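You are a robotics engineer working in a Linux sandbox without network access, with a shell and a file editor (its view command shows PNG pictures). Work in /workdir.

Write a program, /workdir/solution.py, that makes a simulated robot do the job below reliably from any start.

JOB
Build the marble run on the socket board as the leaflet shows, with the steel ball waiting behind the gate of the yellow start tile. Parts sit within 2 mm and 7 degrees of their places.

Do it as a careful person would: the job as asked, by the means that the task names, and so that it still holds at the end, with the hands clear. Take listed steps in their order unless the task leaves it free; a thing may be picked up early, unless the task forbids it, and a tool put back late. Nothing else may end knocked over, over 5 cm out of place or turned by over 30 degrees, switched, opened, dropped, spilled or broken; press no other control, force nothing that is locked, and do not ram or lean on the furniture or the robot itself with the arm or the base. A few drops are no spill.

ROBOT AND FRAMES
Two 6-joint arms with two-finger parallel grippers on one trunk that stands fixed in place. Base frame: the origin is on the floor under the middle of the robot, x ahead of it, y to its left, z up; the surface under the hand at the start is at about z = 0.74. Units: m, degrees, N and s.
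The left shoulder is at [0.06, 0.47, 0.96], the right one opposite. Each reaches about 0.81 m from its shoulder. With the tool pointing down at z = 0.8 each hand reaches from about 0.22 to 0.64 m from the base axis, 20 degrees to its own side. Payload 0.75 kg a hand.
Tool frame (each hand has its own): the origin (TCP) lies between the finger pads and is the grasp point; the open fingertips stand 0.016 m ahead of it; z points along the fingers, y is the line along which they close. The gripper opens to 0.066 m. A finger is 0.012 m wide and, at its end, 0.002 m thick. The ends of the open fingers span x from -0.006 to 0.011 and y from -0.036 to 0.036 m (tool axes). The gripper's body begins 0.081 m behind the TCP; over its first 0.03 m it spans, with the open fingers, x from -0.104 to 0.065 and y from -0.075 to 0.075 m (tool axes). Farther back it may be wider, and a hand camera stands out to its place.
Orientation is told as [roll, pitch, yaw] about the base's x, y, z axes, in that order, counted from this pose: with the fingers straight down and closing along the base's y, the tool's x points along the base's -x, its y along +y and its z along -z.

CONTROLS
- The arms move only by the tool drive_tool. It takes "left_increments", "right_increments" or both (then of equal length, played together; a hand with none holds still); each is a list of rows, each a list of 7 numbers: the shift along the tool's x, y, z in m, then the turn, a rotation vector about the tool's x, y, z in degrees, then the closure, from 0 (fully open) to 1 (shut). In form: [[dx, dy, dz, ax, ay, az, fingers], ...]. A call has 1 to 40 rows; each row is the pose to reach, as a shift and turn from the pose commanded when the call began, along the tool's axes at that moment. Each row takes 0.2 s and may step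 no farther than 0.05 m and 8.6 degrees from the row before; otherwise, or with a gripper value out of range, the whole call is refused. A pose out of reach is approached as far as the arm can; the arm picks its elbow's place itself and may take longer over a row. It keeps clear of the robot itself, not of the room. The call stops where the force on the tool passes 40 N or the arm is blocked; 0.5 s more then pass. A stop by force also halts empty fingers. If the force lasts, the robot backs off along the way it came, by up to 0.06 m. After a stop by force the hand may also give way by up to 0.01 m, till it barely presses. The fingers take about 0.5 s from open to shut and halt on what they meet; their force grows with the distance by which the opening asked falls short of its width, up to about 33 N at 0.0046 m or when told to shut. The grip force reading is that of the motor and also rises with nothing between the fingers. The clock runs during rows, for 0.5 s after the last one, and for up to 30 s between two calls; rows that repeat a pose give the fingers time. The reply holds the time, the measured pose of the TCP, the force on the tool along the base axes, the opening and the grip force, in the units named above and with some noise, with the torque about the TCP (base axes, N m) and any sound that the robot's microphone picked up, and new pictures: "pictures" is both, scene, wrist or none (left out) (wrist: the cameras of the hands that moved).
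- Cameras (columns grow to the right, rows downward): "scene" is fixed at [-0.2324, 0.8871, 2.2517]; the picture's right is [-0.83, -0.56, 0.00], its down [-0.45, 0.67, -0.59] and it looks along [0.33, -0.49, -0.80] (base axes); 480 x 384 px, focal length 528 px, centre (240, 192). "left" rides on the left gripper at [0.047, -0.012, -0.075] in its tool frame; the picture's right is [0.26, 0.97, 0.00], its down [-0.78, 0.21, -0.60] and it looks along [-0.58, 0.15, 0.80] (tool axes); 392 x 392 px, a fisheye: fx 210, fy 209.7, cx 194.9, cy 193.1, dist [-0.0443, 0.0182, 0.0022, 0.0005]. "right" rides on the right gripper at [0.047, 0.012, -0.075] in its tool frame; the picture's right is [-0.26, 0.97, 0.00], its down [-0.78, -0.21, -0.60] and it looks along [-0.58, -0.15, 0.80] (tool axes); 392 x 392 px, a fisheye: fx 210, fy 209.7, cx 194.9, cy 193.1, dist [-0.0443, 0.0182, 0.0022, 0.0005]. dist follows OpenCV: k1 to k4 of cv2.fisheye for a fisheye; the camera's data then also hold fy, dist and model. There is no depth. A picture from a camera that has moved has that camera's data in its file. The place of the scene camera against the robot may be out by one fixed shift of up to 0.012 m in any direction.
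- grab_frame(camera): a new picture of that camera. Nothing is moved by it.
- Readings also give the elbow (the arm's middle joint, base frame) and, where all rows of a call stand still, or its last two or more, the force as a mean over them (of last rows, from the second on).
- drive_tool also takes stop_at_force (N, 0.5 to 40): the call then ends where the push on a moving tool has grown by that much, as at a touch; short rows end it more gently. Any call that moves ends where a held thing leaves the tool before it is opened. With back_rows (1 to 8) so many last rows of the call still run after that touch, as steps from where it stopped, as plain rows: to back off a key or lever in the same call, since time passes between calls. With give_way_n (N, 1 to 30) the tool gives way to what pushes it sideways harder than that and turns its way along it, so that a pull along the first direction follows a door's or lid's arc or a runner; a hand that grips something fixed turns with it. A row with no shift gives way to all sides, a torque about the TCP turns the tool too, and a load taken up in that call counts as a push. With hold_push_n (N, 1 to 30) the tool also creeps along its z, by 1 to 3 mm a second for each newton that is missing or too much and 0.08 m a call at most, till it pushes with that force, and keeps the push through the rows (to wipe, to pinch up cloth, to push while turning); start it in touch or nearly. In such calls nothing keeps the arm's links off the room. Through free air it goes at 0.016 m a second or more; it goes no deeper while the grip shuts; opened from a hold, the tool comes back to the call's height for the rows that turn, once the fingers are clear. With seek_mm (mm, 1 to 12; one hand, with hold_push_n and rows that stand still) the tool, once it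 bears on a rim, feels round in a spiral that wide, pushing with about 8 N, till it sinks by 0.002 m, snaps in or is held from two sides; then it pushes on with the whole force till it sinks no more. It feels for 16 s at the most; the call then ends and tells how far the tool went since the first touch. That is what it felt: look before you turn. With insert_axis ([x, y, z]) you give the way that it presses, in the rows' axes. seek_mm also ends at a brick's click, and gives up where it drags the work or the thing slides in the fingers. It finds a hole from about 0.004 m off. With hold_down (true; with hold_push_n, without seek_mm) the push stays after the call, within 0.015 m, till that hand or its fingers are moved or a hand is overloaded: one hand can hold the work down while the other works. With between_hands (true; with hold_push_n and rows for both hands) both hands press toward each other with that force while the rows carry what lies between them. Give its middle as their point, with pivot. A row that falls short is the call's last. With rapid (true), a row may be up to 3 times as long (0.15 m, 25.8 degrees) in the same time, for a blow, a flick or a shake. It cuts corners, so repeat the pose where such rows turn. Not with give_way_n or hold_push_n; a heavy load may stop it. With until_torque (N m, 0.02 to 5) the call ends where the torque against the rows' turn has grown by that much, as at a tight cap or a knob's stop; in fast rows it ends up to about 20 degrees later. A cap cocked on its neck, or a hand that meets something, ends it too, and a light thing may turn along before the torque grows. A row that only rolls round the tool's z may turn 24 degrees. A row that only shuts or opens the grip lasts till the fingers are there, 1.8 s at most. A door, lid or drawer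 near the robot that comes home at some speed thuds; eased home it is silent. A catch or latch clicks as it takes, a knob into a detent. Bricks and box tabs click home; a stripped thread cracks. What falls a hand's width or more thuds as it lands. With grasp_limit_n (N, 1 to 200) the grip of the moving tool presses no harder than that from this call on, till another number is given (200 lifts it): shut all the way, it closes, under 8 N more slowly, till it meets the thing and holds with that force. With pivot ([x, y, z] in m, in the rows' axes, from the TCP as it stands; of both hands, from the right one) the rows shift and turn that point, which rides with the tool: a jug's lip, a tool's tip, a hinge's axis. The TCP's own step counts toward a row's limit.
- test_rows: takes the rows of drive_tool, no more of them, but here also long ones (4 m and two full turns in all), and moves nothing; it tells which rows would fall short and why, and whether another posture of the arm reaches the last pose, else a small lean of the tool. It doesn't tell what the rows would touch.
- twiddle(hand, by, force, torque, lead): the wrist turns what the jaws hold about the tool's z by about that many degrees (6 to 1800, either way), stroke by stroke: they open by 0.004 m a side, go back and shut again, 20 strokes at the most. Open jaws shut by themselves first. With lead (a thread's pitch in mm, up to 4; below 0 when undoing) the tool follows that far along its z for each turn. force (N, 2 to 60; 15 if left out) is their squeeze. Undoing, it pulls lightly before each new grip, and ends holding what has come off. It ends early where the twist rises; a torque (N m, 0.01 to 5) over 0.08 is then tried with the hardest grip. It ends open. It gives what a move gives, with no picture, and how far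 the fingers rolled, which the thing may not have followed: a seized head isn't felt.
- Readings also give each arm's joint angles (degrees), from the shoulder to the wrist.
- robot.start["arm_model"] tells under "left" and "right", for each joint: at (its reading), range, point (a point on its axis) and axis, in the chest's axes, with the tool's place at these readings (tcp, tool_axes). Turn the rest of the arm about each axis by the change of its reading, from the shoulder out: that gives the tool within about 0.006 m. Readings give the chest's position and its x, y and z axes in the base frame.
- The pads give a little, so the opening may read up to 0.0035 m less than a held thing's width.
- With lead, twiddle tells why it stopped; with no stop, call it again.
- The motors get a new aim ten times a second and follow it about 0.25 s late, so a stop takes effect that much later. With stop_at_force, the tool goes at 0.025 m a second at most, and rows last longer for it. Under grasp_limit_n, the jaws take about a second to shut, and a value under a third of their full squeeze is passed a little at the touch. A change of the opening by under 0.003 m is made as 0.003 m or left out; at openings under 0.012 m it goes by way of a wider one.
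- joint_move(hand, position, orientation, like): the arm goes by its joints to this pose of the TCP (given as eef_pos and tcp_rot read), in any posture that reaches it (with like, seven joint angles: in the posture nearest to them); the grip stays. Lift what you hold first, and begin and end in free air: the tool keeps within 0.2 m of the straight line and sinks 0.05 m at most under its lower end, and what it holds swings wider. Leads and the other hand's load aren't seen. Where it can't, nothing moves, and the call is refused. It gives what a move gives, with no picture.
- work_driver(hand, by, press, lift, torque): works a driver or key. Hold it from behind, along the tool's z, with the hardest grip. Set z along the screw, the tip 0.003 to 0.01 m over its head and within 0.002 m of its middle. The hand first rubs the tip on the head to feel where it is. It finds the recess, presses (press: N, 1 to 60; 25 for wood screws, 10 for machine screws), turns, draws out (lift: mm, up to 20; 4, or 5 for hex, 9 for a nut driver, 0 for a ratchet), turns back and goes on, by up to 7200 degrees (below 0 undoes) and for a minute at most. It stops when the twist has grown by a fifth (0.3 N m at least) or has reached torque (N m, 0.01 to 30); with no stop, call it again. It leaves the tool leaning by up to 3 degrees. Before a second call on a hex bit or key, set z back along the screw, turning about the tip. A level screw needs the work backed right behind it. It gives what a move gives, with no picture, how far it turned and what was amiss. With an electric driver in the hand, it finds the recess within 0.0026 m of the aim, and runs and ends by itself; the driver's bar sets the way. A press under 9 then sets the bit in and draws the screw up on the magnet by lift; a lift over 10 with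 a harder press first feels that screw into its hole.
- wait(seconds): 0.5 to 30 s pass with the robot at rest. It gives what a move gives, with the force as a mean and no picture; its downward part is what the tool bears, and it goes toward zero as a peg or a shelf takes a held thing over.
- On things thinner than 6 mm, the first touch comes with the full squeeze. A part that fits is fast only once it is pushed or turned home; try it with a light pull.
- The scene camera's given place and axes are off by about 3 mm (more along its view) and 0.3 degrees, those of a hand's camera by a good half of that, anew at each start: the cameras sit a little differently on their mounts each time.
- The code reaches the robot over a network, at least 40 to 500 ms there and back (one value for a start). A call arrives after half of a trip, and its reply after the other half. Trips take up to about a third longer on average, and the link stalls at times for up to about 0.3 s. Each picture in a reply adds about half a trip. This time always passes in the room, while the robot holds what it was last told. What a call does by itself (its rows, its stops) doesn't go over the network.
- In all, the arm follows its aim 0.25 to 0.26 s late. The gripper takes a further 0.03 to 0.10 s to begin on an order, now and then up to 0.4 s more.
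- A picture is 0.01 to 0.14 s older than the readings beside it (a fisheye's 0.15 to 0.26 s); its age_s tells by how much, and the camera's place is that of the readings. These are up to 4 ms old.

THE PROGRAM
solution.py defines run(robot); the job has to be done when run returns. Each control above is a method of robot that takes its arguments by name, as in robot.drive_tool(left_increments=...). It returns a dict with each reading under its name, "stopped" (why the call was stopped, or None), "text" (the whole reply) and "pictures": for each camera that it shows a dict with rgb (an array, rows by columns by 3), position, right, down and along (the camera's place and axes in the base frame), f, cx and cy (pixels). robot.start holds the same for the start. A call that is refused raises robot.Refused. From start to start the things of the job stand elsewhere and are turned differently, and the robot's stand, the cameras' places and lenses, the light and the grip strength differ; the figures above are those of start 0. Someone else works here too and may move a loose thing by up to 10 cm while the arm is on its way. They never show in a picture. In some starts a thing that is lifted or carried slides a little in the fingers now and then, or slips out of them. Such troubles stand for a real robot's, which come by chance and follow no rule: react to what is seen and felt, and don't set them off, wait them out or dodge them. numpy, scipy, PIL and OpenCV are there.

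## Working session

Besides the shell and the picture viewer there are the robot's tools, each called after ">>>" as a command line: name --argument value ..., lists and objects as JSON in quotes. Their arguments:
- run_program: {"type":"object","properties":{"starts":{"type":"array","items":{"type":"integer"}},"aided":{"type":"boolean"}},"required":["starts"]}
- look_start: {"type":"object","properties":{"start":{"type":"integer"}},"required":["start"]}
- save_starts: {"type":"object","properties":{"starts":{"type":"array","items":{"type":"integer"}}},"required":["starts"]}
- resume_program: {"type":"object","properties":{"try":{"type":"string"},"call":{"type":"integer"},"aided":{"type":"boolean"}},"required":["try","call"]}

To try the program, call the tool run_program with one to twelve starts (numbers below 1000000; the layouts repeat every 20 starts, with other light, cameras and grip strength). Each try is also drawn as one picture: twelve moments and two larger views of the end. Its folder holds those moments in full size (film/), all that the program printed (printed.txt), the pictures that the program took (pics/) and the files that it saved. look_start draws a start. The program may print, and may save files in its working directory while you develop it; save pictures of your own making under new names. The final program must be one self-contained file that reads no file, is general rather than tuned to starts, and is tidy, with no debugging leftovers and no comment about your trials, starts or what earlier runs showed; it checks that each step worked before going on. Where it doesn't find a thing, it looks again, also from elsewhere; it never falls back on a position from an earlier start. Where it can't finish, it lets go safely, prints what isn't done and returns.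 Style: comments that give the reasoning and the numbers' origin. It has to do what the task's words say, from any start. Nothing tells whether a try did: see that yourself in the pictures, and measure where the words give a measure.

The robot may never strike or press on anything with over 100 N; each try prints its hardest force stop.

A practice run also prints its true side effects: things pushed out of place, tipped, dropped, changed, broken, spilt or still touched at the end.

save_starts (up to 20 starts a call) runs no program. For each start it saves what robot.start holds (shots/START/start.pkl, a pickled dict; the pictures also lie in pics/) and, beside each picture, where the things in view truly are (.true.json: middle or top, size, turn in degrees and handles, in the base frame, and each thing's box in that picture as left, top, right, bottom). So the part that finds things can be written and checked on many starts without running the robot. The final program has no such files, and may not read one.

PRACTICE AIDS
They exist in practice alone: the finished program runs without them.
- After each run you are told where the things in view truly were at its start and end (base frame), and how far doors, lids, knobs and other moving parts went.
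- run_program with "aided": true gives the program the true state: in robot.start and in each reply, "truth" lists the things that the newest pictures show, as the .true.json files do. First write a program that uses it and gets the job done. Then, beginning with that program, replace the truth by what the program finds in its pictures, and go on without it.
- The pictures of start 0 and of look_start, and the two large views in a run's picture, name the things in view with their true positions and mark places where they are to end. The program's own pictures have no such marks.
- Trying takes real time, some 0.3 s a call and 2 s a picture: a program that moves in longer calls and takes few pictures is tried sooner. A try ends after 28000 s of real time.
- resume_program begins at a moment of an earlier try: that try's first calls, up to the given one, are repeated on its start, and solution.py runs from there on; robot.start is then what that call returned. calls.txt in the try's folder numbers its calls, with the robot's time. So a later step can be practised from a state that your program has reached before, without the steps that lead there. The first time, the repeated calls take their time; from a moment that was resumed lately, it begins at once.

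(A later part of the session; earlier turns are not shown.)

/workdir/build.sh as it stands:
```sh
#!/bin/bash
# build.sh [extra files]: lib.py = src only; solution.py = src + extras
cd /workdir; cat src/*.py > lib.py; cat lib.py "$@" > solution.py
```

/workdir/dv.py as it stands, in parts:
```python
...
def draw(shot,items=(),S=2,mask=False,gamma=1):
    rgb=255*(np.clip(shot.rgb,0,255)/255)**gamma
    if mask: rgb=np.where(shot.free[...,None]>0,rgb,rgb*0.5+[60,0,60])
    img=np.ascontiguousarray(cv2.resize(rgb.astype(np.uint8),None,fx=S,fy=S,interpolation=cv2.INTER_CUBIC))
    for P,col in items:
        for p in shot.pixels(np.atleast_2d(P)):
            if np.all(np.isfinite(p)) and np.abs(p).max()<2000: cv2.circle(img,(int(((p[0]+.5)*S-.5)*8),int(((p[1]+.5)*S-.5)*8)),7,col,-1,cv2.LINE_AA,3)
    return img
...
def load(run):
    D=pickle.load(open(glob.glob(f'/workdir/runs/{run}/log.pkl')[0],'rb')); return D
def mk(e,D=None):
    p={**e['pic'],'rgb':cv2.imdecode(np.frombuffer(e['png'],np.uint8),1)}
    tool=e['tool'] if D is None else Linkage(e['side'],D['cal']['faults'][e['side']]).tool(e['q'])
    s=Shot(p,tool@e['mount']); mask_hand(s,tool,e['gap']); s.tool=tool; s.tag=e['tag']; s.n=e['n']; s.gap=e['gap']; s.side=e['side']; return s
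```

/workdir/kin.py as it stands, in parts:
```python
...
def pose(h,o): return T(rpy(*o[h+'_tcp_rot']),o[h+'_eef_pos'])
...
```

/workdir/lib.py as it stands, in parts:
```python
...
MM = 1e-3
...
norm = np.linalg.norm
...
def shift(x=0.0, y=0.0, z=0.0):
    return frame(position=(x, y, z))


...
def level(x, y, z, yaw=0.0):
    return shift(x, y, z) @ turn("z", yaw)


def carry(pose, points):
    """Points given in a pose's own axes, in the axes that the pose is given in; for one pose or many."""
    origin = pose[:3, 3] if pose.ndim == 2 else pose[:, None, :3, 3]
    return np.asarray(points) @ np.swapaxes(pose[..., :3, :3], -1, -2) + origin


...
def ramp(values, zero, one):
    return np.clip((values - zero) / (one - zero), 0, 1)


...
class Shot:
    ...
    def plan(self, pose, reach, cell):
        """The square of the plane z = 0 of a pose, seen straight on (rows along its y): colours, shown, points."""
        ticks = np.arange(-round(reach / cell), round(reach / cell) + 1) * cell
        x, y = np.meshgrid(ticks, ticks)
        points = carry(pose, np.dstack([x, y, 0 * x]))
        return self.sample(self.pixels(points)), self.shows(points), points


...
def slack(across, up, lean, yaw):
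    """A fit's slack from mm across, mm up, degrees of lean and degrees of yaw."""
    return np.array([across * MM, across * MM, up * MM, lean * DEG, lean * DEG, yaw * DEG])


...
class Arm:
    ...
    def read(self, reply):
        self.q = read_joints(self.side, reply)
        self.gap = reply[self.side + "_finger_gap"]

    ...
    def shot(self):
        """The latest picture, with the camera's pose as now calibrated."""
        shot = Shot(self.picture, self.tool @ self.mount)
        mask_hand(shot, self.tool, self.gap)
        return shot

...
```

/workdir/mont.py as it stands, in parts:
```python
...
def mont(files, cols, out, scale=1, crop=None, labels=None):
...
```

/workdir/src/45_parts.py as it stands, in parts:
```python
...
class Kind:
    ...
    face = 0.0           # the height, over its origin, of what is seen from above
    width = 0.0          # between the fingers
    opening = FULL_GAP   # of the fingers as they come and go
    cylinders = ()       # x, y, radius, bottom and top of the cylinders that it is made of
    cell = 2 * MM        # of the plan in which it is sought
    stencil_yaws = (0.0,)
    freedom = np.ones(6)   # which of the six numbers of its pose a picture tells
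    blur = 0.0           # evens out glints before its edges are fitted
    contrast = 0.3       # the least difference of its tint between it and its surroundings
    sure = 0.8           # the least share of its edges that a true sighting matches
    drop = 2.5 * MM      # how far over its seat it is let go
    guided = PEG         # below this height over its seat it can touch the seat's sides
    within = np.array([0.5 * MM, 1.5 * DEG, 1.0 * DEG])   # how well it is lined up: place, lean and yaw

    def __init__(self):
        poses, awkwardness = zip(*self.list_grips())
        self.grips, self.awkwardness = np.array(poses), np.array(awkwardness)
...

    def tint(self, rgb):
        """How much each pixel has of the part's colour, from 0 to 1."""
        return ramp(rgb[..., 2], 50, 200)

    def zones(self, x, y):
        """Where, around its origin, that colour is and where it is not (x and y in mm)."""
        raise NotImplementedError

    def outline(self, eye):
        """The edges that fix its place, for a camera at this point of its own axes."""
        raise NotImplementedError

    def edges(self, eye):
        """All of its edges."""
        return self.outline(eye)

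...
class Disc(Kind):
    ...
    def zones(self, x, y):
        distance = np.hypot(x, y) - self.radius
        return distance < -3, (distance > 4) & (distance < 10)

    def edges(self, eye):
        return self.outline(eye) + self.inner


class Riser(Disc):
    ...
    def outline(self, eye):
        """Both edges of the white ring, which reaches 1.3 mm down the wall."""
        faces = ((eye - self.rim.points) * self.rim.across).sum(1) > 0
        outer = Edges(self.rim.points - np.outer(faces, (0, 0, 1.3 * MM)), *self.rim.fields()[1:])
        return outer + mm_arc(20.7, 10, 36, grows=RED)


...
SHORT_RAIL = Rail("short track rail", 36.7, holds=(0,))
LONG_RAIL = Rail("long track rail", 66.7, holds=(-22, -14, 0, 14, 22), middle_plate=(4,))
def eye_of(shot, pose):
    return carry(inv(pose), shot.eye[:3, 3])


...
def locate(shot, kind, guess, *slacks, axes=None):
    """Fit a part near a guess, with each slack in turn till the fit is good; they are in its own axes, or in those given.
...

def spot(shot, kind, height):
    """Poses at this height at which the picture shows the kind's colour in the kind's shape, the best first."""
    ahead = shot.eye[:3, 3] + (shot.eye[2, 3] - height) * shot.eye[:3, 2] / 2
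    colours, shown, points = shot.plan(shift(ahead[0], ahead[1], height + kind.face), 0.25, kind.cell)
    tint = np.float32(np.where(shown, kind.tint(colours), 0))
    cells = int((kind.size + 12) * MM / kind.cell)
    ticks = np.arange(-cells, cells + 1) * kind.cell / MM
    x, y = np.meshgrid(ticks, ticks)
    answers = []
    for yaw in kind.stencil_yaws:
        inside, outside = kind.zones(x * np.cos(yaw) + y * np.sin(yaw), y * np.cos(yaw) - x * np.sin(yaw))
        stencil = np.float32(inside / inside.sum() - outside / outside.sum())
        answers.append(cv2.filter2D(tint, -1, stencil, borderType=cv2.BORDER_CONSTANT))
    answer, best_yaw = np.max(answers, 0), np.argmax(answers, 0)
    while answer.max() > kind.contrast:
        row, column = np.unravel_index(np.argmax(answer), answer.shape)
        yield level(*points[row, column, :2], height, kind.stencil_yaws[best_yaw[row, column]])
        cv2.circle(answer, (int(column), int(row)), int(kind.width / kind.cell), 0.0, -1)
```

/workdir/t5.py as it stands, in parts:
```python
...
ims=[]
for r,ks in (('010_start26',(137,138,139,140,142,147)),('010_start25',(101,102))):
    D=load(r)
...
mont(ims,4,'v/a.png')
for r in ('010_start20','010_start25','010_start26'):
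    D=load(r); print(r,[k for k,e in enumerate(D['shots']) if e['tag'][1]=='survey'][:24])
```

View /workdir/v/a.png

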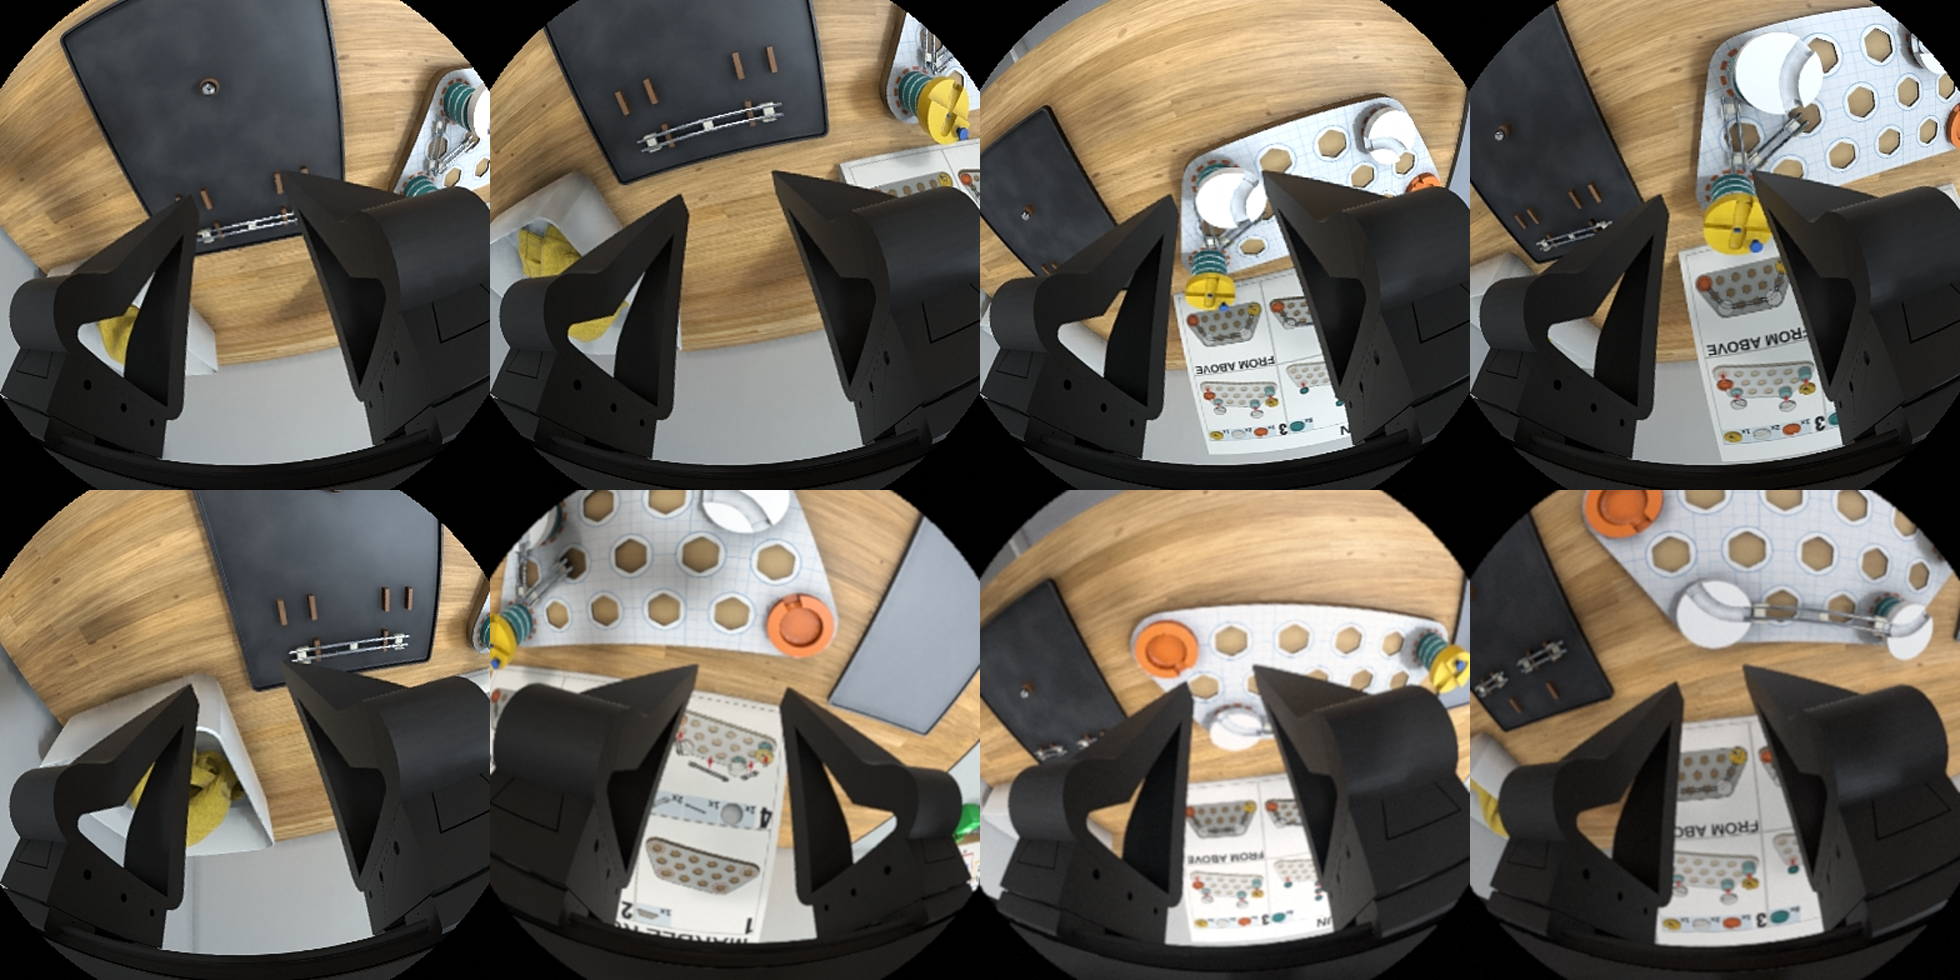

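```bash
cd /workdir; python3 - <<'E'
def sub(path, a, b):
    s=open(path).read(); assert s.count(a)==1,(path,a,s.count(a)); open(path,'w').write(s.replace(a,b))
P='src/45_parts.py'
sub(P,'''        """How much each pixel has of the part's colour, from 0 to 1."""
        return ramp(rgb[..., 2], 50, 200)
''','''        """How much each cell of a plan has of the part's look, from 0 to 1."""
        raise NotImplementedError
''')
sub(P,'''        """Where, around its origin, that colour is and where it is not (x and y in mm)."""''',
'''        """Pairs of zones around its origin (x and y in mm): the first has that look, the second has not."""''')
sub(P,'''        return distance < -3, (distance > 4) & (distance < 10)''','''        return [(distance < -3, (distance > 4) & (distance < 10))]''')
sub(P,'''    def zones(self, x, y):
        x, y = self.half - np.abs(x), np.abs(y)
        plates = (x > 9) & (x < 17) & (y < 7.5)
        rods = (x > 0) & (np.abs(y - 5) < 1.1)
        around = (x > -8) & (y < 15) & ((y > 10) | (x < -2)) | (y < 2.1) & ((x < 6) | (x > 20) & (x < self.half - 6))
        return plates | rods, around
''','''    def tint(self, rgb):
        """The rods stand out from any ground as thin lines, which a median over 9 mm takes away."""
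        rgb = np.uint8(np.clip(cv2.GaussianBlur(rgb, (0, 0), 0.6), 0, 255))
        return ramp(norm(np.float32(rgb) - cv2.medianBlur(rgb, 9), axis=-1), 10, 70)

    def zones(self, x, y):
        """Each half by itself, so that the rods have to end where they should."""
        pairs = []
        for s in (-1, 1):
            inward, rods = self.half - s * x, np.abs(np.abs(y) - 5) < 1.1
            beside = (np.abs(y) < 1.6) | (np.abs(np.abs(y) - 11) < 2)
            pairs += [(rods & (inward > 2) & (s * x > 0), beside & (inward > 0) & (s * x > 0)),
                      (rods & (inward > 1) & (inward < 25), rods & (inward < -4) & (inward > -14))]
        return pairs
''')
sub(P,'''    def zones(self, x, y):
        distance = np.hypot(x, y)
        return distance < 4.6, (distance > 7) & (distance < 11)
''','''    def tint(self, rgb):
        return ramp(rgb[..., 2], 50, 200)

    def zones(self, x, y):
        distance = np.hypot(x, y)
        return [(distance < 4.6, (distance > 7) & (distance < 11))]
''')
s=open(P).read(); i=s.index('def spot(')
s=s[:i]+'''def spot(shot, kind, height):
    """Poses at this height at which the picture shows the kind's look in the kind's shape, the best first."""
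    ahead = shot.eye[:3, 3] + (shot.eye[2, 3] - height) * shot.eye[:3, 2] / 4
    colours, shown, points = shot.plan(shift(ahead[0], ahead[1], height + kind.face), 0.23, kind.cell)
    tint = np.float32(np.where(shown, kind.tint(colours), 0.2))
    cells = int((kind.size + 15) * MM / kind.cell)
    ticks = np.arange(-cells, cells + 1) * kind.cell / MM
    x, y = np.meshgrid(ticks, ticks)
    answers = []
    for yaw in kind.stencil_yaws:
        pairs = kind.zones(x * np.cos(yaw) + y * np.sin(yaw), y * np.cos(yaw) - x * np.sin(yaw))
        stencils = [np.float32(inside / inside.sum() - outside / outside.sum()) for inside, outside in pairs]
        answers.append(np.min([cv2.filter2D(tint, -1, stencil) for stencil in stencils], 0))
    answer, best_yaw = np.max(answers, 0), np.argmax(answers, 0)
    while answer.max() > kind.contrast:
        row, column = np.unravel_index(np.argmax(answer), answer.shape)
        yield answer.max(), level(*points[row, column, :2], height, kind.stencil_yaws[best_yaw[row, column]])
        cv2.circle(answer, (int(column), int(row)), int(kind.width / kind.cell), 0.0, -1)


'''
s=s.replace("    contrast = 0.3 ","    contrast = 0.15 ")
open(P,'w').write(s)
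E
./build.sh dev.py; cat > t1.py <<'E'
from ev import *
import time
ims=[]
for r,ks in (('010_start26',(80,114,125,126,137,138,139,140,147,148)),('010_start25',(65,88,89,100,102,103,109,110)),('010_start20',(68,83,84,85,105,106,107,108,109,115))):
    D=load(r)
    for k in ks:
        s=mk(D['shots'][k]); it=[]; t0=time.time(); out=[]
        for kind in (LONG_RAIL,SHORT_RAIL):
            for a,P in itertools.islice(spot(s,kind,0.753),4):
                f=locate(s,kind,P,slack(2,5,2,2)); n=len(kind.edges(eye_of(s,P)).points)
                out.append('%s%.2f %d%%/%d%% z%.0f'%(kind.name[0],a,100*f.matched/max(f.shown,1),100*f.matched/n,f.pose[2,3]*1e3-740))
                p=carry(f.pose,kind.edges(eye_of(s,f.pose)).points); it.append((p,(255,0,0) if f.matched>.75*n else (0,0,255)))
        print(r[-2:],k,'%.1fs'%(time.time()-t0),' | '.join(out)); ims.append(draw(s,it,1)[:280])
mont(ims,5,'v/a.png')
E
python3 t1.py
```

```text
26 80 3.5s l0.38 93%/93% z15 | l0.33 63%/63% z12 | l0.30 62%/55% z13 | l0.19 77%/77% z16 | s0.42 63%/63% z10 | s0.38 67%/67% z16 | s0.34 80%/63% z15 | s0.34 89%/89% z7
26 114 3.5s l0.34 93%/93% z14 | l0.32 61%/61% z14 | l0.24 62%/62% z13 | l0.15 71%/70% z20 | s0.50 89%/89% z11 | s0.37 82%/82% z8 | s0.33 77%/71% z15 | s0.30 59%/59% z14
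26 125 2.5s s0.55 90%/73% z13 | s0.23 56%/56% z10 | s0.22 61%/61% z2 | s0.21 50%/42% z17
26 126 3.5s l0.50 95%/95% z13 | l0.34 84%/84% z1 | l0.26 75%/75% z8 | l0.18 69%/69% z15 | s0.46 89%/89% z10 | s0.43 92%/92% z6 | s0.43 76%/76% z15 | s0.34 60%/60% z9
26 137 3.0s l0.16 94%/74% z14 | s0.57 85%/85% z17 | s0.36 73%/65% z7 | s0.26 77%/77% z13 | s0.26 66%/63% z10
26 138 3.6s l0.48 95%/95% z14 | l0.33 95%/95% z14 | l0.21 78%/78% z15 | l0.19 72%/72% z15 | s0.54 84%/84% z18 | s0.44 84%/84% z9 | s0.35 69%/69% z18 | s0.33 89%/89% z9
26 139 2.8s s0.20 51%/51% z18 | s0.18 57%/57% z10 | s0.18 59%/59% z13 | s0.17 76%/76% z16
26 140 3.0s l0.16 53%/50% z15 | s0.28 88%/84% z20 | s0.24 47%/47% z5 | s0.22 81%/63% z10 | s0.19 48%/48% z6
26 147 2.9s s0.19 63%/63% z15 | s0.19 59%/59% z13 | s0.17 60%/60% z15 | s0.17 64%/64% z5
26 148 2.6s s0.16 55%/55% z16 | s0.15 51%/51% z17
25 65 3.1s l0.22 58%/56% z17 | s0.30 75%/75% z21 | s0.27 85%/85% z14 | s0.25 89%/78% z17 | s0.19 64%/64% z13
25 88 3.3s l0.24 93%/93% z17 | l0.23 50%/50% z12 | l0.18 69%/69% z8 | s0.45 77%/77% z24 | s0.25 89%/75% z16 | s0.23 84%/84% z10 | s0.19 85%/85% z16
25 89 3.4s l0.33 92%/92% z16 | l0.31 61%/61% z16 | l0.21 74%/74% z5 | l0.19 75%/75% z17 | s0.40 82%/82% z7 | s0.39 52%/52% z10 | s0.31 90%/90% z17 | s0.31 85%/85% z6
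25 100 2.8s l0.28 58%/58% z19 | l0.18 71%/71% z15 | s0.29 86%/86% z17 | s0.26 92%/92% z16 | s0.15 44%/44% z10
25 102 2.1s s0.21 67%/67% z21
25 103 2.7s l0.22 45%/45% z11 | l0.16 55%/55% z11 | s0.29 82%/82% z17 | s0.20 59%/59% z16 | s0.19 61%/61% z23
25 109 2.4s s0.27 52%/52% z19 | s0.25 67%/67% z18 | s0.25 56%/56% z3 | s0.22 72%/72% z1
25 110 2.4s s0.20 68%/68% z7 | s0.19 61%/61% z19 | s0.19 63%/63% z16 | s0.19 57%/57% z15
20 68 3.2s l0.18 61%/61% z6 | l0.17 83%/74% z14 | l0.16 63%/62% z8 | s0.38 78%/78% z6 | s0.23 72%/67% z13 | s0.21 89%/85% z16 | s0.18 55%/55% z16
20 83 2.8s l0.15 60%/59% z8 | s0.29 69%/69% z23 | s0.19 90%/84% z17 | s0.15 75%/75% z21
20 84 3.5s l0.34 94%/94% z17 | l0.22 62%/62% z16 | l0.20 77%/77% z17 | l0.17 66%/66% z15 | s0.69 81%/81% z12 | s0.35 73%/73% z15 | s0.35 80%/80% z7 | s0.29 93%/93% z19
20 85 2.8s l0.16 44%/44% z18 | s0.16 46%/46% z17 | s0.16 43%/43% z7 | s0.16 51%/51% z14 | s0.15 50%/50% z18
20 105 2.5s s0.18 90%/90% z18 | s0.15 87%/76% z17
20 106 3.4s l0.28 56%/56% z22 | l0.17 66%/66% z16 | l0.16 66%/66% z16 | s0.32 93%/93% z18 | s0.28 92%/92% z17 | s0.15 52%/52% z9
20 107 2.9s l0.16 42%/42% z7 | s0.17 47%/47% z21 | s0.17 53%/53% z20 | s0.16 48%/48% z16
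20 108 2.5s 
20 109 3.1s l0.15 61%/61% z8 | s0.27 90%/90% z17 | s0.23 72%/72% z18 | s0.19 78%/78% z14
20 115 3.0s s0.23 43%/43% z13 | s0.22 67%/67% z13 | s0.16 63%/63% z21 | s0.15 44%/44% z17
```

View /workdir/v/a.png

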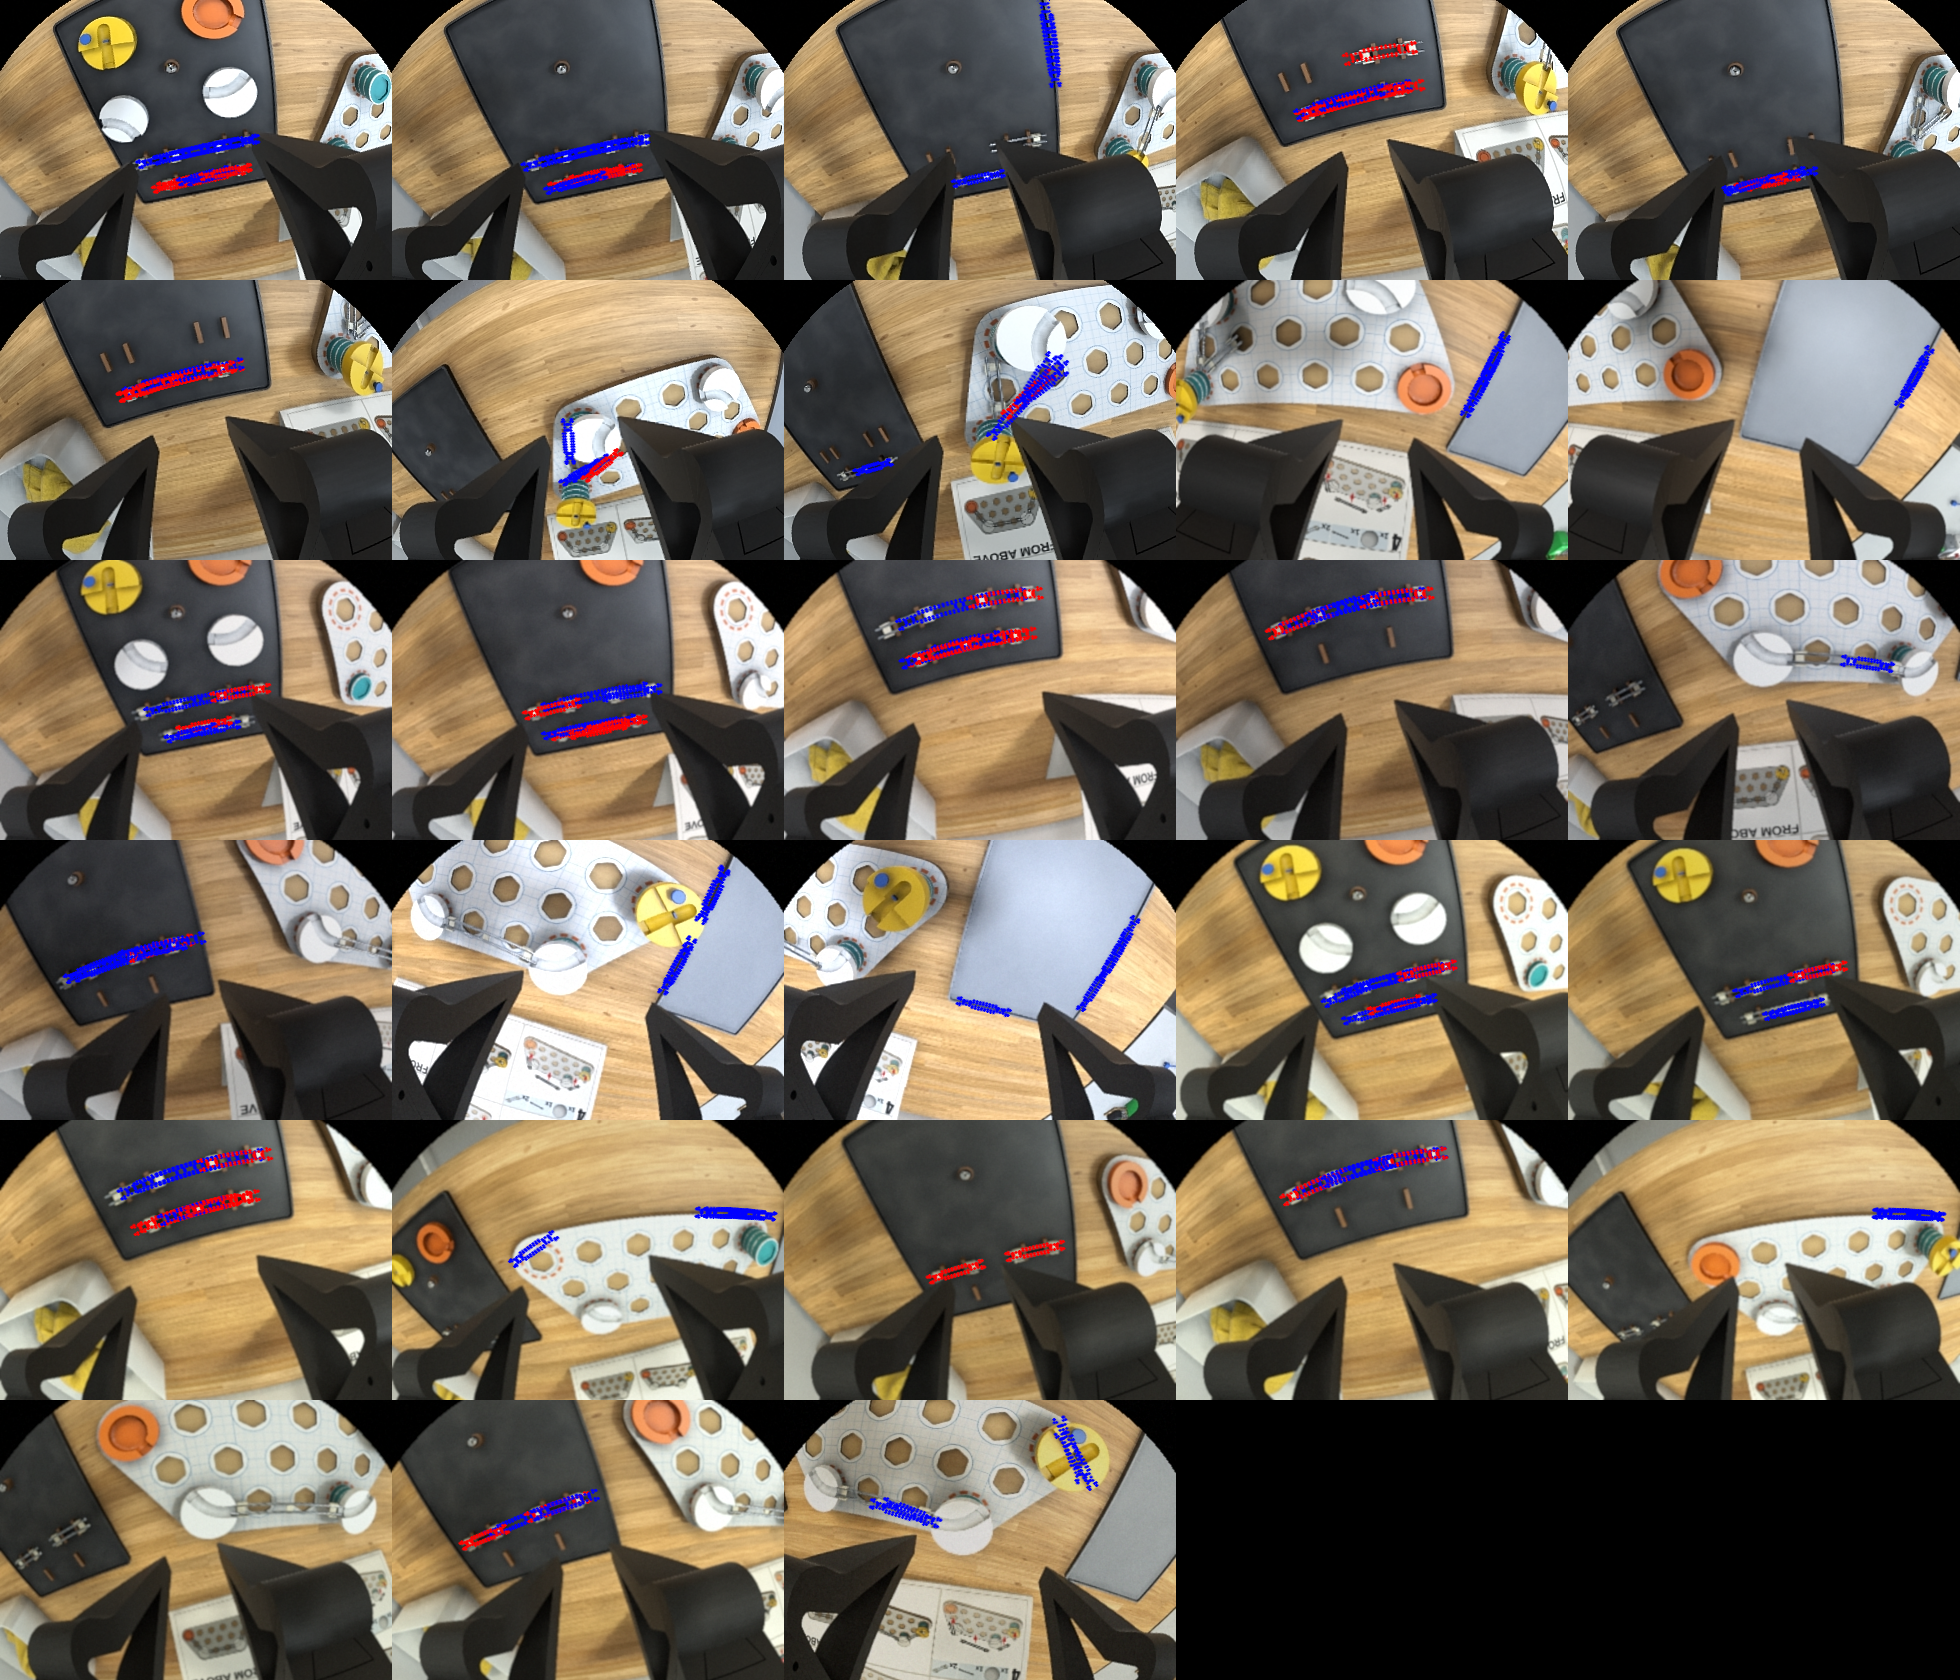

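```bash
cd /workdir; python3 - <<'E'
s=open('src/45_parts.py').read()
i=s.index('''    def tint(self, rgb):
        """The rods stand'''); j=s.index('''    def outline(self, eye):
        """The plates' ends''')
s=s[:i]+'''    def zones(self, x, y):
        """Each half by itself, so that the rods have to end where they should."""
        pairs = []
        for s in (-1, 1):
            inward, rods = self.half - s * x, np.abs(np.abs(y) - 5) < 1.1
            plate = np.any([np.abs(s * x - end + 4.35) < 6.5 for end in self.plate_ends[::2]], 0)
            between = (np.abs(y) < 1.6) & ~plate
            pairs += [(rods & (inward > 2) & (s * x > 0), between & (inward > 0) & (s * x > 0)),
                      (rods & (inward > 2) & (s * x > 0), (np.abs(np.abs(y) - 11.5) < 1.5) & (inward > 0) & (s * x > 0)),
                      (rods & (inward > 1) & (inward < 16), rods & (inward < -3) & (inward > -10))]
        return pairs

'''+s[j:]
s=s.replace('''        """How much each cell of a plan has of the part's look, from 0 to 1."""
        raise NotImplementedError
''','''        """How much each cell of a plan has of the part's look, from 0 to 1; steel is grey, and unlike the ground around it."""
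        ground = cv2.medianBlur(np.uint8(np.clip(rgb, 0, 255)), 45)
        return ramp(norm(rgb - ground, axis=-1), 20, 110) * ramp(rgb[..., 2] / (rgb[..., 0] + 5), 0.65, 0.8)
''')
s=s.replace('''    def tint(self, rgb):
        return ramp(rgb[..., 2], 50, 200)

''','')
open('src/45_parts.py','w').write(s)
E
./build.sh dev.py; python3 t1.py
```

```text
26 80 5.2s l0.82 93%/93% z15 | l0.29 80%/80% z7 | l0.27 67%/60% z16 | l0.24 57%/53% z18 | s0.69 86%/77% z15 | s0.59 84%/84% z13 | s0.54 89%/89% z7 | s0.48 64%/64% z9
26 114 5.3s l0.81 93%/93% z14 | l0.34 80%/80% z16 | l0.33 65%/60% z18 | l0.29 69%/61% z13 | s0.69 95%/93% z14 | s0.60 86%/86% z9 | s0.59 88%/88% z16 | s0.59 91%/75% z14
26 125 4.3s s0.48 90%/73% z13 | s0.22 71%/71% z18 | s0.20 56%/43% z17 | s0.19 53%/53% z7
26 126 5.1s l0.63 96%/96% z13 | l0.25 87%/87% z-1 | l0.22 85%/85% z13 | l0.22 47%/47% z20 | s0.61 89%/89% z8 | s0.57 86%/86% z17 | s0.51 94%/94% z15 | s0.22 63%/63% z9
26 137 4.4s l0.16 91%/71% z13 | s0.49 64%/64% z14 | s0.44 91%/81% z13 | s0.39 86%/86% z18 | s0.19 64%/44% z17
26 138 5.0s l0.67 95%/95% z14 | l0.22 81%/81% z14 | l0.21 61%/61% z15 | l0.20 30%/30% z18 | s0.61 84%/84% z7 | s0.59 88%/88% z16 | s0.24 50%/50% z5 | s0.22 72%/72% z13
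26 139 4.7s l0.15 51%/26% z19 | l0.15 72%/72% z12 | l0.15 60%/57% z17 | s0.21 50%/50% z23 | s0.21 53%/53% z19 | s0.20 56%/56% z1 | s0.20 76%/76% z9
26 140 4.4s l0.16 44%/44% z11 | s0.32 82%/50% z13 | s0.30 88%/84% z21 | s0.30 85%/82% z16 | s0.28 68%/68% z6
26 147 4.5s l0.16 54%/45% z18 | s0.19 60%/55% z18 | s0.19 47%/47% z3 | s0.16 30%/30% z19 | s0.15 60%/60% z8
26 148 4.5s s0.25 53%/53% z10 | s0.20 59%/59% z5 | s0.19 48%/48% z8 | s0.19 55%/55% z17
25 65 5.3s l0.71 91%/89% z17 | l0.36 62%/61% z9 | l0.31 63%/58% z8 | l0.25 63%/63% z8 | s0.75 91%/88% z15 | s0.57 81%/81% z11 | s0.52 89%/85% z10 | s0.43 89%/78% z17
25 88 5.0s l0.86 92%/92% z17 | l0.40 63%/58% z8 | l0.35 63%/63% z9 | l0.29 67%/67% z18 | s0.73 86%/86% z15 | s0.57 85%/85% z11 | s0.56 56%/56% z18 | s0.50 89%/75% z15
25 89 5.0s l0.83 92%/92% z16 | l0.43 66%/66% z11 | l0.30 72%/72% z7 | l0.29 83%/83% z-1 | s0.86 92%/92% z16 | s0.64 85%/85% z11 | s0.62 86%/86% z6 | s0.41 90%/90% z17
25 100 4.4s l0.34 65%/65% z13 | l0.32 63%/63% z7 | s0.75 88%/88% z17 | s0.40 86%/86% z17 | s0.33 43%/43% z21 | s0.23 55%/55% z19
25 102 4.1s s0.50 86%/86% z16 | s0.50 63%/63% z13 | s0.23 51%/51% z10 | s0.21 39%/39% z8
25 103 5.2s l0.34 63%/63% z12 | l0.32 63%/63% z11 | l0.15 38%/38% z8 | l0.15 30%/30% z11 | s0.71 92%/92% z16 | s0.66 88%/88% z15 | s0.29 39%/39% z17 | s0.25 35%/35% z18
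25 109 4.0s s0.25 52%/52% z10 | s0.23 50%/50% z20 | s0.21 71%/71% z0 | s0.19 60%/60% z16
25 110 4.2s l0.27 64%/58% z25 | s0.26 42%/42% z13 | s0.23 46%/34% z19 | s0.22 67%/67% z8 | s0.22 57%/57% z16
20 68 5.0s l0.43 67%/67% z9 | l0.37 62%/61% z8 | l0.28 83%/74% z14 | l0.18 65%/64% z8 | s0.74 86%/86% z15 | s0.72 87%/84% z16 | s0.58 84%/84% z9 | s0.40 85%/75% z13
20 83 4.8s l0.59 91%/82% z17 | l0.35 65%/63% z8 | l0.32 62%/62% z8 | l0.25 62%/62% z8 | s0.65 90%/84% z17 | s0.64 89%/89% z15 | s0.58 80%/80% z10 | s0.53 58%/56% z14
20 84 4.7s l0.76 93%/93% z17 | l0.43 67%/67% z10 | l0.33 65%/65% z7 | l0.28 44%/44% z18 | s0.77 85%/85% z16 | s0.60 86%/86% z9 | s0.59 80%/80% z6 | s0.45 92%/92% z18
20 85 3.8s s0.27 38%/38% z9 | s0.26 34%/34% z13 | s0.21 48%/48% z3 | s0.16 36%/36% z11
20 105 4.7s l0.41 65%/63% z8 | l0.35 66%/58% z8 | l0.18 66%/63% z8 | l0.18 58%/52% z8 | s0.76 90%/90% z16 | s0.40 87%/76% z15 | s0.32 54%/52% z12 | s0.25 90%/90% z20
20 106 4.5s l0.40 68%/68% z9 | l0.37 67%/67% z13 | l0.20 65%/65% z17 | l0.15 39%/39% z15 | s0.76 92%/92% z18 | s0.42 90%/90% z17 | s0.33 42%/42% z23 | s0.27 50%/50% z7
20 107 3.8s s0.20 51%/51% z17 | s0.19 52%/52% z18 | s0.17 55%/55% z2 | s0.16 35%/31% z17
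20 108 4.1s l0.25 49%/49% z6 | l0.18 38%/38% z15 | s0.69 89%/89% z14 | s0.24 59%/59% z15 | s0.23 27%/25% z22 | s0.21 38%/38% z19
20 109 4.6s l0.44 61%/61% z11 | l0.42 62%/62% z11 | l0.16 40%/40% z17 | l0.15 50%/50% z16 | s0.73 86%/86% z15 | s0.72 89%/89% z17 | s0.34 48%/48% z15 | s0.25 53%/53% z19
20 115 4.1s l0.16 59%/59% z8 | s0.19 40%/30% z9 | s0.18 47%/47% z17 | s0.17 37%/19% z7 | s0.17 47%/47% z5
```

```bash
cd /workdir; python3 - <<'E'
s=open('src/45_parts.py').read()
s=s.replace("(rods & (inward > 1) & (inward < 16), rods & (inward < -3) & (inward > -10))]","(rods & (inward > 1) & (inward < 7), rods & (inward < -2.5) & (inward > -9))]")
i=s.index('def spot(')
s=s[:i]+'''def plan_grid(reach, cell):
    ticks = np.arange(-round(reach / cell), round(reach / cell) + 1) * cell
    return np.meshgrid(ticks, ticks)


def spot(shot, kind, height):
    """Poses at this height at which the picture shows the kind's look in the kind's shape, the best first."""
    ahead = shot.eye[:3, 3] + (shot.eye[2, 3] - height) * shot.eye[:3, 2] / 4
    colours, shown, points = shot.plan(shift(ahead[0], ahead[1], height + kind.face), 0.24, kind.cell)
    tint = np.float32(np.where(shown, kind.tint(colours), 0))
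    x, y = plan_grid(kind.size + 15, kind.cell / MM)
    answers = []
    for yaw in kind.stencil_yaws:
        pairs = kind.zones(x * np.cos(yaw) + y * np.sin(yaw), y * np.cos(yaw) - x * np.sin(yaw))
        stencil = np.mean([inside / inside.sum() - outside / outside.sum() for inside, outside in pairs], 0)
        answers.append(cv2.filter2D(tint, -1, np.float32(stencil), borderType=cv2.BORDER_CONSTANT))
    answer, best_yaw = np.max(answers, 0), np.argmax(answers, 0)
    while answer.max() > kind.contrast:
        row, column = np.unravel_index(np.argmax(answer), answer.shape)
        yield answer.max(), level(*points[row, column, :2], height, kind.stencil_yaws[best_yaw[row, column]])
        cv2.circle(answer, (int(column), int(row)), int(kind.width / kind.cell), 0.0, -1)


def stands_out(shot, kind, pose):
    """The least contrast among a kind's pairs of zones at a pose; what is hidden counts against it."""
    reach = kind.size + 30
    colours, shown, _ = shot.plan(pose @ shift(z=kind.face), reach * MM, kind.cell)
    tint = kind.tint(colours)
    return min(np.where(shown, tint, 0)[inside].mean() - np.where(shown, tint, 1)[outside].mean()
               for inside, outside in kind.zones(*plan_grid(reach, kind.cell / MM)))


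'''
s=s.replace("contrast = 0.15 ","contrast = 0.2 ")
open('src/45_parts.py','w').write(s)
E
./build.sh dev.py; sed -i "s/out.append('%s%.2f %d%%\/%d%% z%.0f'%(kind.name\[0\],a,100\*f.matched\/max(f.shown,1),100\*f.matched\/n,f.pose\[2,3\]\*1e3-740))/so=stands_out(s,kind,f.pose); out.append('%s%.2f %d%% %.2f z%.0f'%(kind.name[0],a,100*f.matched\/n,so,f.pose[2,3]*1e3-740))/; s/if f.matched>.75\*n else (0,0,255)))/)) if f.matched>.7*n and so>.12 else 0/" t1.py; python3 t1.py
```

```text
26 80 2.6s l0.80 93% 0.59 z15 | l0.48 55% -0.16 z12 | l0.47 79% -1.00 z13 | l0.46 63% -0.34 z14 | s0.76 78% -0.92 z14 | s0.72 89% 0.02 z8 | s0.72 89% 0.00 z14 | s0.64 64% -0.18 z9
26 114 2.5s l0.78 93% 0.70 z14 | l0.49 82% -0.74 z16 | l0.48 60% -0.32 z18 | l0.47 65% -0.27 z6 | s0.76 93% -0.26 z14 | s0.73 73% -0.01 z12 | s0.70 84% 0.03 z11 | s0.63 75% -1.00 z14
26 125 2.5s l0.44 41% -1.00 z17 | l0.42 38% -1.00 z13 | l0.31 52% -0.65 z17 | l0.31 31% -0.86 z19 | s0.68 72% -1.00 z14 | s0.54 69% -1.00 z8 | s0.50 51% -0.75 z13 | s0.47 63% -1.00 z12
26 126 2.5s l0.72 96% 0.65 z13 | l0.43 69% 0.00 z16 | l0.43 85% 0.00 z13 | l0.40 63% -0.00 z4 | s0.72 93% 0.12 z16 | s0.71 94% 0.43 z15 | s0.71 88% 0.08 z8 | s0.56 84% 0.02 z18
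26 137 2.5s l0.60 62% -1.00 z19 | l0.58 69% -1.00 z7 | l0.41 71% -1.00 z13 | l0.39 61% -1.00 z8 | s0.76 88% -0.92 z17 | s0.70 67% -0.03 z13 | s0.54 86% -0.84 z12 | s0.53 71% -1.00 z12
26 138 2.5s l0.69 95% 0.63 z14 | l0.42 81% 0.00 z14 | l0.42 77% 0.00 z15 | l0.41 70% -0.04 z18 | s0.71 88% 0.12 z14 | s0.70 82% 0.13 z8 | s0.57 78% 0.08 z12 | s0.50 81% -0.02 z6
26 139 2.6s l0.34 49% -0.03 z12 | l0.30 47% -0.24 z16 | l0.30 41% -0.06 z11 | l0.29 41% -0.30 z24 | s0.42 47% -0.10 z15 | s0.40 56% -0.23 z20 | s0.37 80% -0.13 z12 | s0.37 52% -0.27 z18
26 140 2.5s l0.33 38% -1.00 z10 | l0.32 69% -0.12 z17 | l0.31 47% -0.25 z13 | l0.30 41% -0.09 z7 | s0.51 63% -0.64 z9 | s0.49 84% -0.09 z20 | s0.45 65% 0.17 z11 | s0.40 52% -0.40 z12
26 147 2.5s l0.33 66% -0.84 z1 | l0.28 58% -0.45 z14 | l0.27 54% -1.00 z10 | l0.27 69% -0.54 z9 | s0.36 39% -0.14 z12 | s0.34 68% -0.99 z6 | s0.32 56% -0.72 z16 | s0.31 60% -0.72 z8
26 148 2.6s l0.42 60% -0.96 z4 | l0.38 53% -0.96 z9 | l0.37 51% -0.96 z16 | l0.36 52% -0.99 z19 | s0.41 56% -0.97 z7 | s0.37 55% -0.96 z7 | s0.36 57% -0.97 z17 | s0.35 46% -0.98 z19
25 65 2.5s l0.80 89% -0.47 z17 | l0.49 76% -1.00 z16 | l0.48 63% 0.18 z9 | l0.45 81% 0.01 z16 | s0.80 89% 0.12 z15 | s0.72 84% 0.00 z11 | s0.70 81% 0.00 z10 | s0.66 78% 0.03 z17
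25 88 2.5s l0.84 92% 0.50 z16 | l0.51 63% 0.19 z8 | l0.48 58% -0.04 z7 | l0.47 80% 0.00 z16 | s0.80 86% 0.56 z15 | s0.72 56% -0.45 z18 | s0.70 84% 0.00 z10 | s0.69 75% -0.06 z15
25 89 2.5s l0.85 92% 0.64 z16 | l0.58 66% 0.21 z10 | l0.46 63% 0.00 z5 | l0.45 75% 0.00 z17 | s0.88 92% 0.81 z16 | s0.72 82% 0.01 z7 | s0.72 84% 0.00 z11 | s0.62 73% -0.05 z14
25 100 2.5s l0.50 64% 0.16 z12 | l0.40 55% 0.00 z4 | l0.34 62% 0.03 z7 | l0.32 66% 0.07 z16 | s0.77 92% 0.72 z16 | s0.52 86% 0.26 z17 | s0.50 40% 0.21 z38 | s0.31 75% 0.00 z18
25 102 2.6s l0.35 55% -0.00 z14 | l0.33 65% -0.36 z22 | l0.32 50% -0.01 z11 | l0.32 62% 0.00 z18 | s0.61 86% 0.53 z15 | s0.54 63% 0.39 z13 | s0.40 61% 0.19 z12 | s0.34 47% -0.10 z13
25 103 2.5s l0.56 62% 0.11 z11 | l0.43 62% -0.21 z14 | l0.39 56% 0.00 z15 | l0.38 47% 0.00 z10 | s0.82 92% 0.47 z16 | s0.71 88% 0.59 z15 | s0.48 43% 0.00 z15 | s0.45 53% -0.38 z13
25 109 2.7s l0.31 47% -0.12 z10 | l0.30 19% -1.00 z14 | l0.30 30% 0.02 z15 | l0.29 37% -0.11 z15 | s0.44 35% -0.21 z16 | s0.37 34% 0.04 z15 | s0.36 59% -0.68 z5 | s0.36 61% -0.75 z5
25 110 2.7s l0.42 58% -0.96 z17 | l0.40 61% -0.95 z5 | l0.36 53% -0.96 z18 | l0.33 56% -0.96 z10 | s0.42 46% 0.14 z15 | s0.42 51% -0.96 z17 | s0.41 48% -0.20 z20 | s0.40 61% -0.96 z21
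20 68 2.7s l0.62 76% -1.00 z14 | l0.60 67% 0.00 z9 | l0.59 57% -0.96 z10 | l0.51 61% 0.01 z8 | s0.83 86% 0.70 z15 | s0.81 84% 0.54 z16 | s0.74 69% -0.45 z13 | s0.69 82% 0.00 z10
20 83 2.7s l0.65 82% -1.00 z17 | l0.58 63% -0.75 z18 | l0.49 61% 0.21 z8 | l0.49 62% 0.04 z8 | s0.80 84% 0.29 z17 | s0.75 89% 0.62 z15 | s0.72 77% -0.22 z11 | s0.69 65% -0.76 z17
20 84 2.6s l0.83 93% 0.58 z17 | l0.61 67% 0.28 z10 | l0.48 60% 0.10 z8 | l0.44 59% 0.00 z5 | s0.85 86% 0.74 z16 | s0.70 81% 0.00 z7 | s0.69 89% 0.07 z7 | s0.63 81% -0.15 z13
20 85 2.7s l0.29 35% -0.01 z16 | l0.27 34% -0.00 z16 | l0.24 37% -0.57 z13 | l0.24 30% -0.58 z12 | s0.30 36% -0.28 z15 | s0.30 35% -0.02 z11 | s0.27 40% -0.01 z12 | s0.27 43% -0.08 z11
20 105 2.5s l0.53 64% 0.14 z8 | l0.46 55% 0.00 z12 | l0.42 58% 0.14 z8 | l0.40 64% -0.05 z8 | s0.85 90% 0.55 z16 | s0.60 76% -0.07 z15 | s0.48 47% -0.33 z12 | s0.35 52% -0.82 z16
20 106 2.5s l0.59 67% 0.16 z9 | l0.43 68% 0.07 z16 | l0.42 56% 0.00 z6 | l0.35 66% 0.12 z17 | s0.82 93% 0.69 z17 | s0.62 90% 0.36 z17 | s0.48 52% 0.10 z10 | s0.42 80% 0.00 z19
20 107 2.5s l0.32 36% -0.22 z20 | l0.31 19% -0.59 z13 | l0.29 33% -0.21 z21 | l0.26 30% -0.16 z20 | s0.38 44% -0.11 z27 | s0.35 36% -0.63 z21 | s0.32 50% -0.54 z2 | s0.31 42% -0.41 z14
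20 108 2.5s l0.40 63% 0.29 z13 | l0.38 42% 0.00 z11 | l0.27 27% -0.07 z9 | l0.27 25% -0.33 z10 | s0.74 90% 0.65 z15 | s0.34 15% -0.91 z12 | s0.34 17% -0.78 z9 | s0.33 50% -0.09 z6
20 109 2.4s l0.57 62% 0.10 z10 | l0.47 62% 0.13 z13 | l0.41 50% 0.00 z7 | l0.41 52% 0.00 z14 | s0.83 89% 0.59 z17 | s0.78 86% 0.54 z15 | s0.49 47% -0.08 z13 | s0.35 71% -0.03 z18
20 115 2.5s l0.30 33% -0.13 z13 | l0.28 23% -1.00 z11 | l0.26 59% -0.42 z8 | l0.25 43% -0.04 z13 | s0.45 46% -0.06 z13 | s0.30 21% -0.66 z23 | s0.28 46% -0.01 z15 | s0.27 38% -0.10 z15
```

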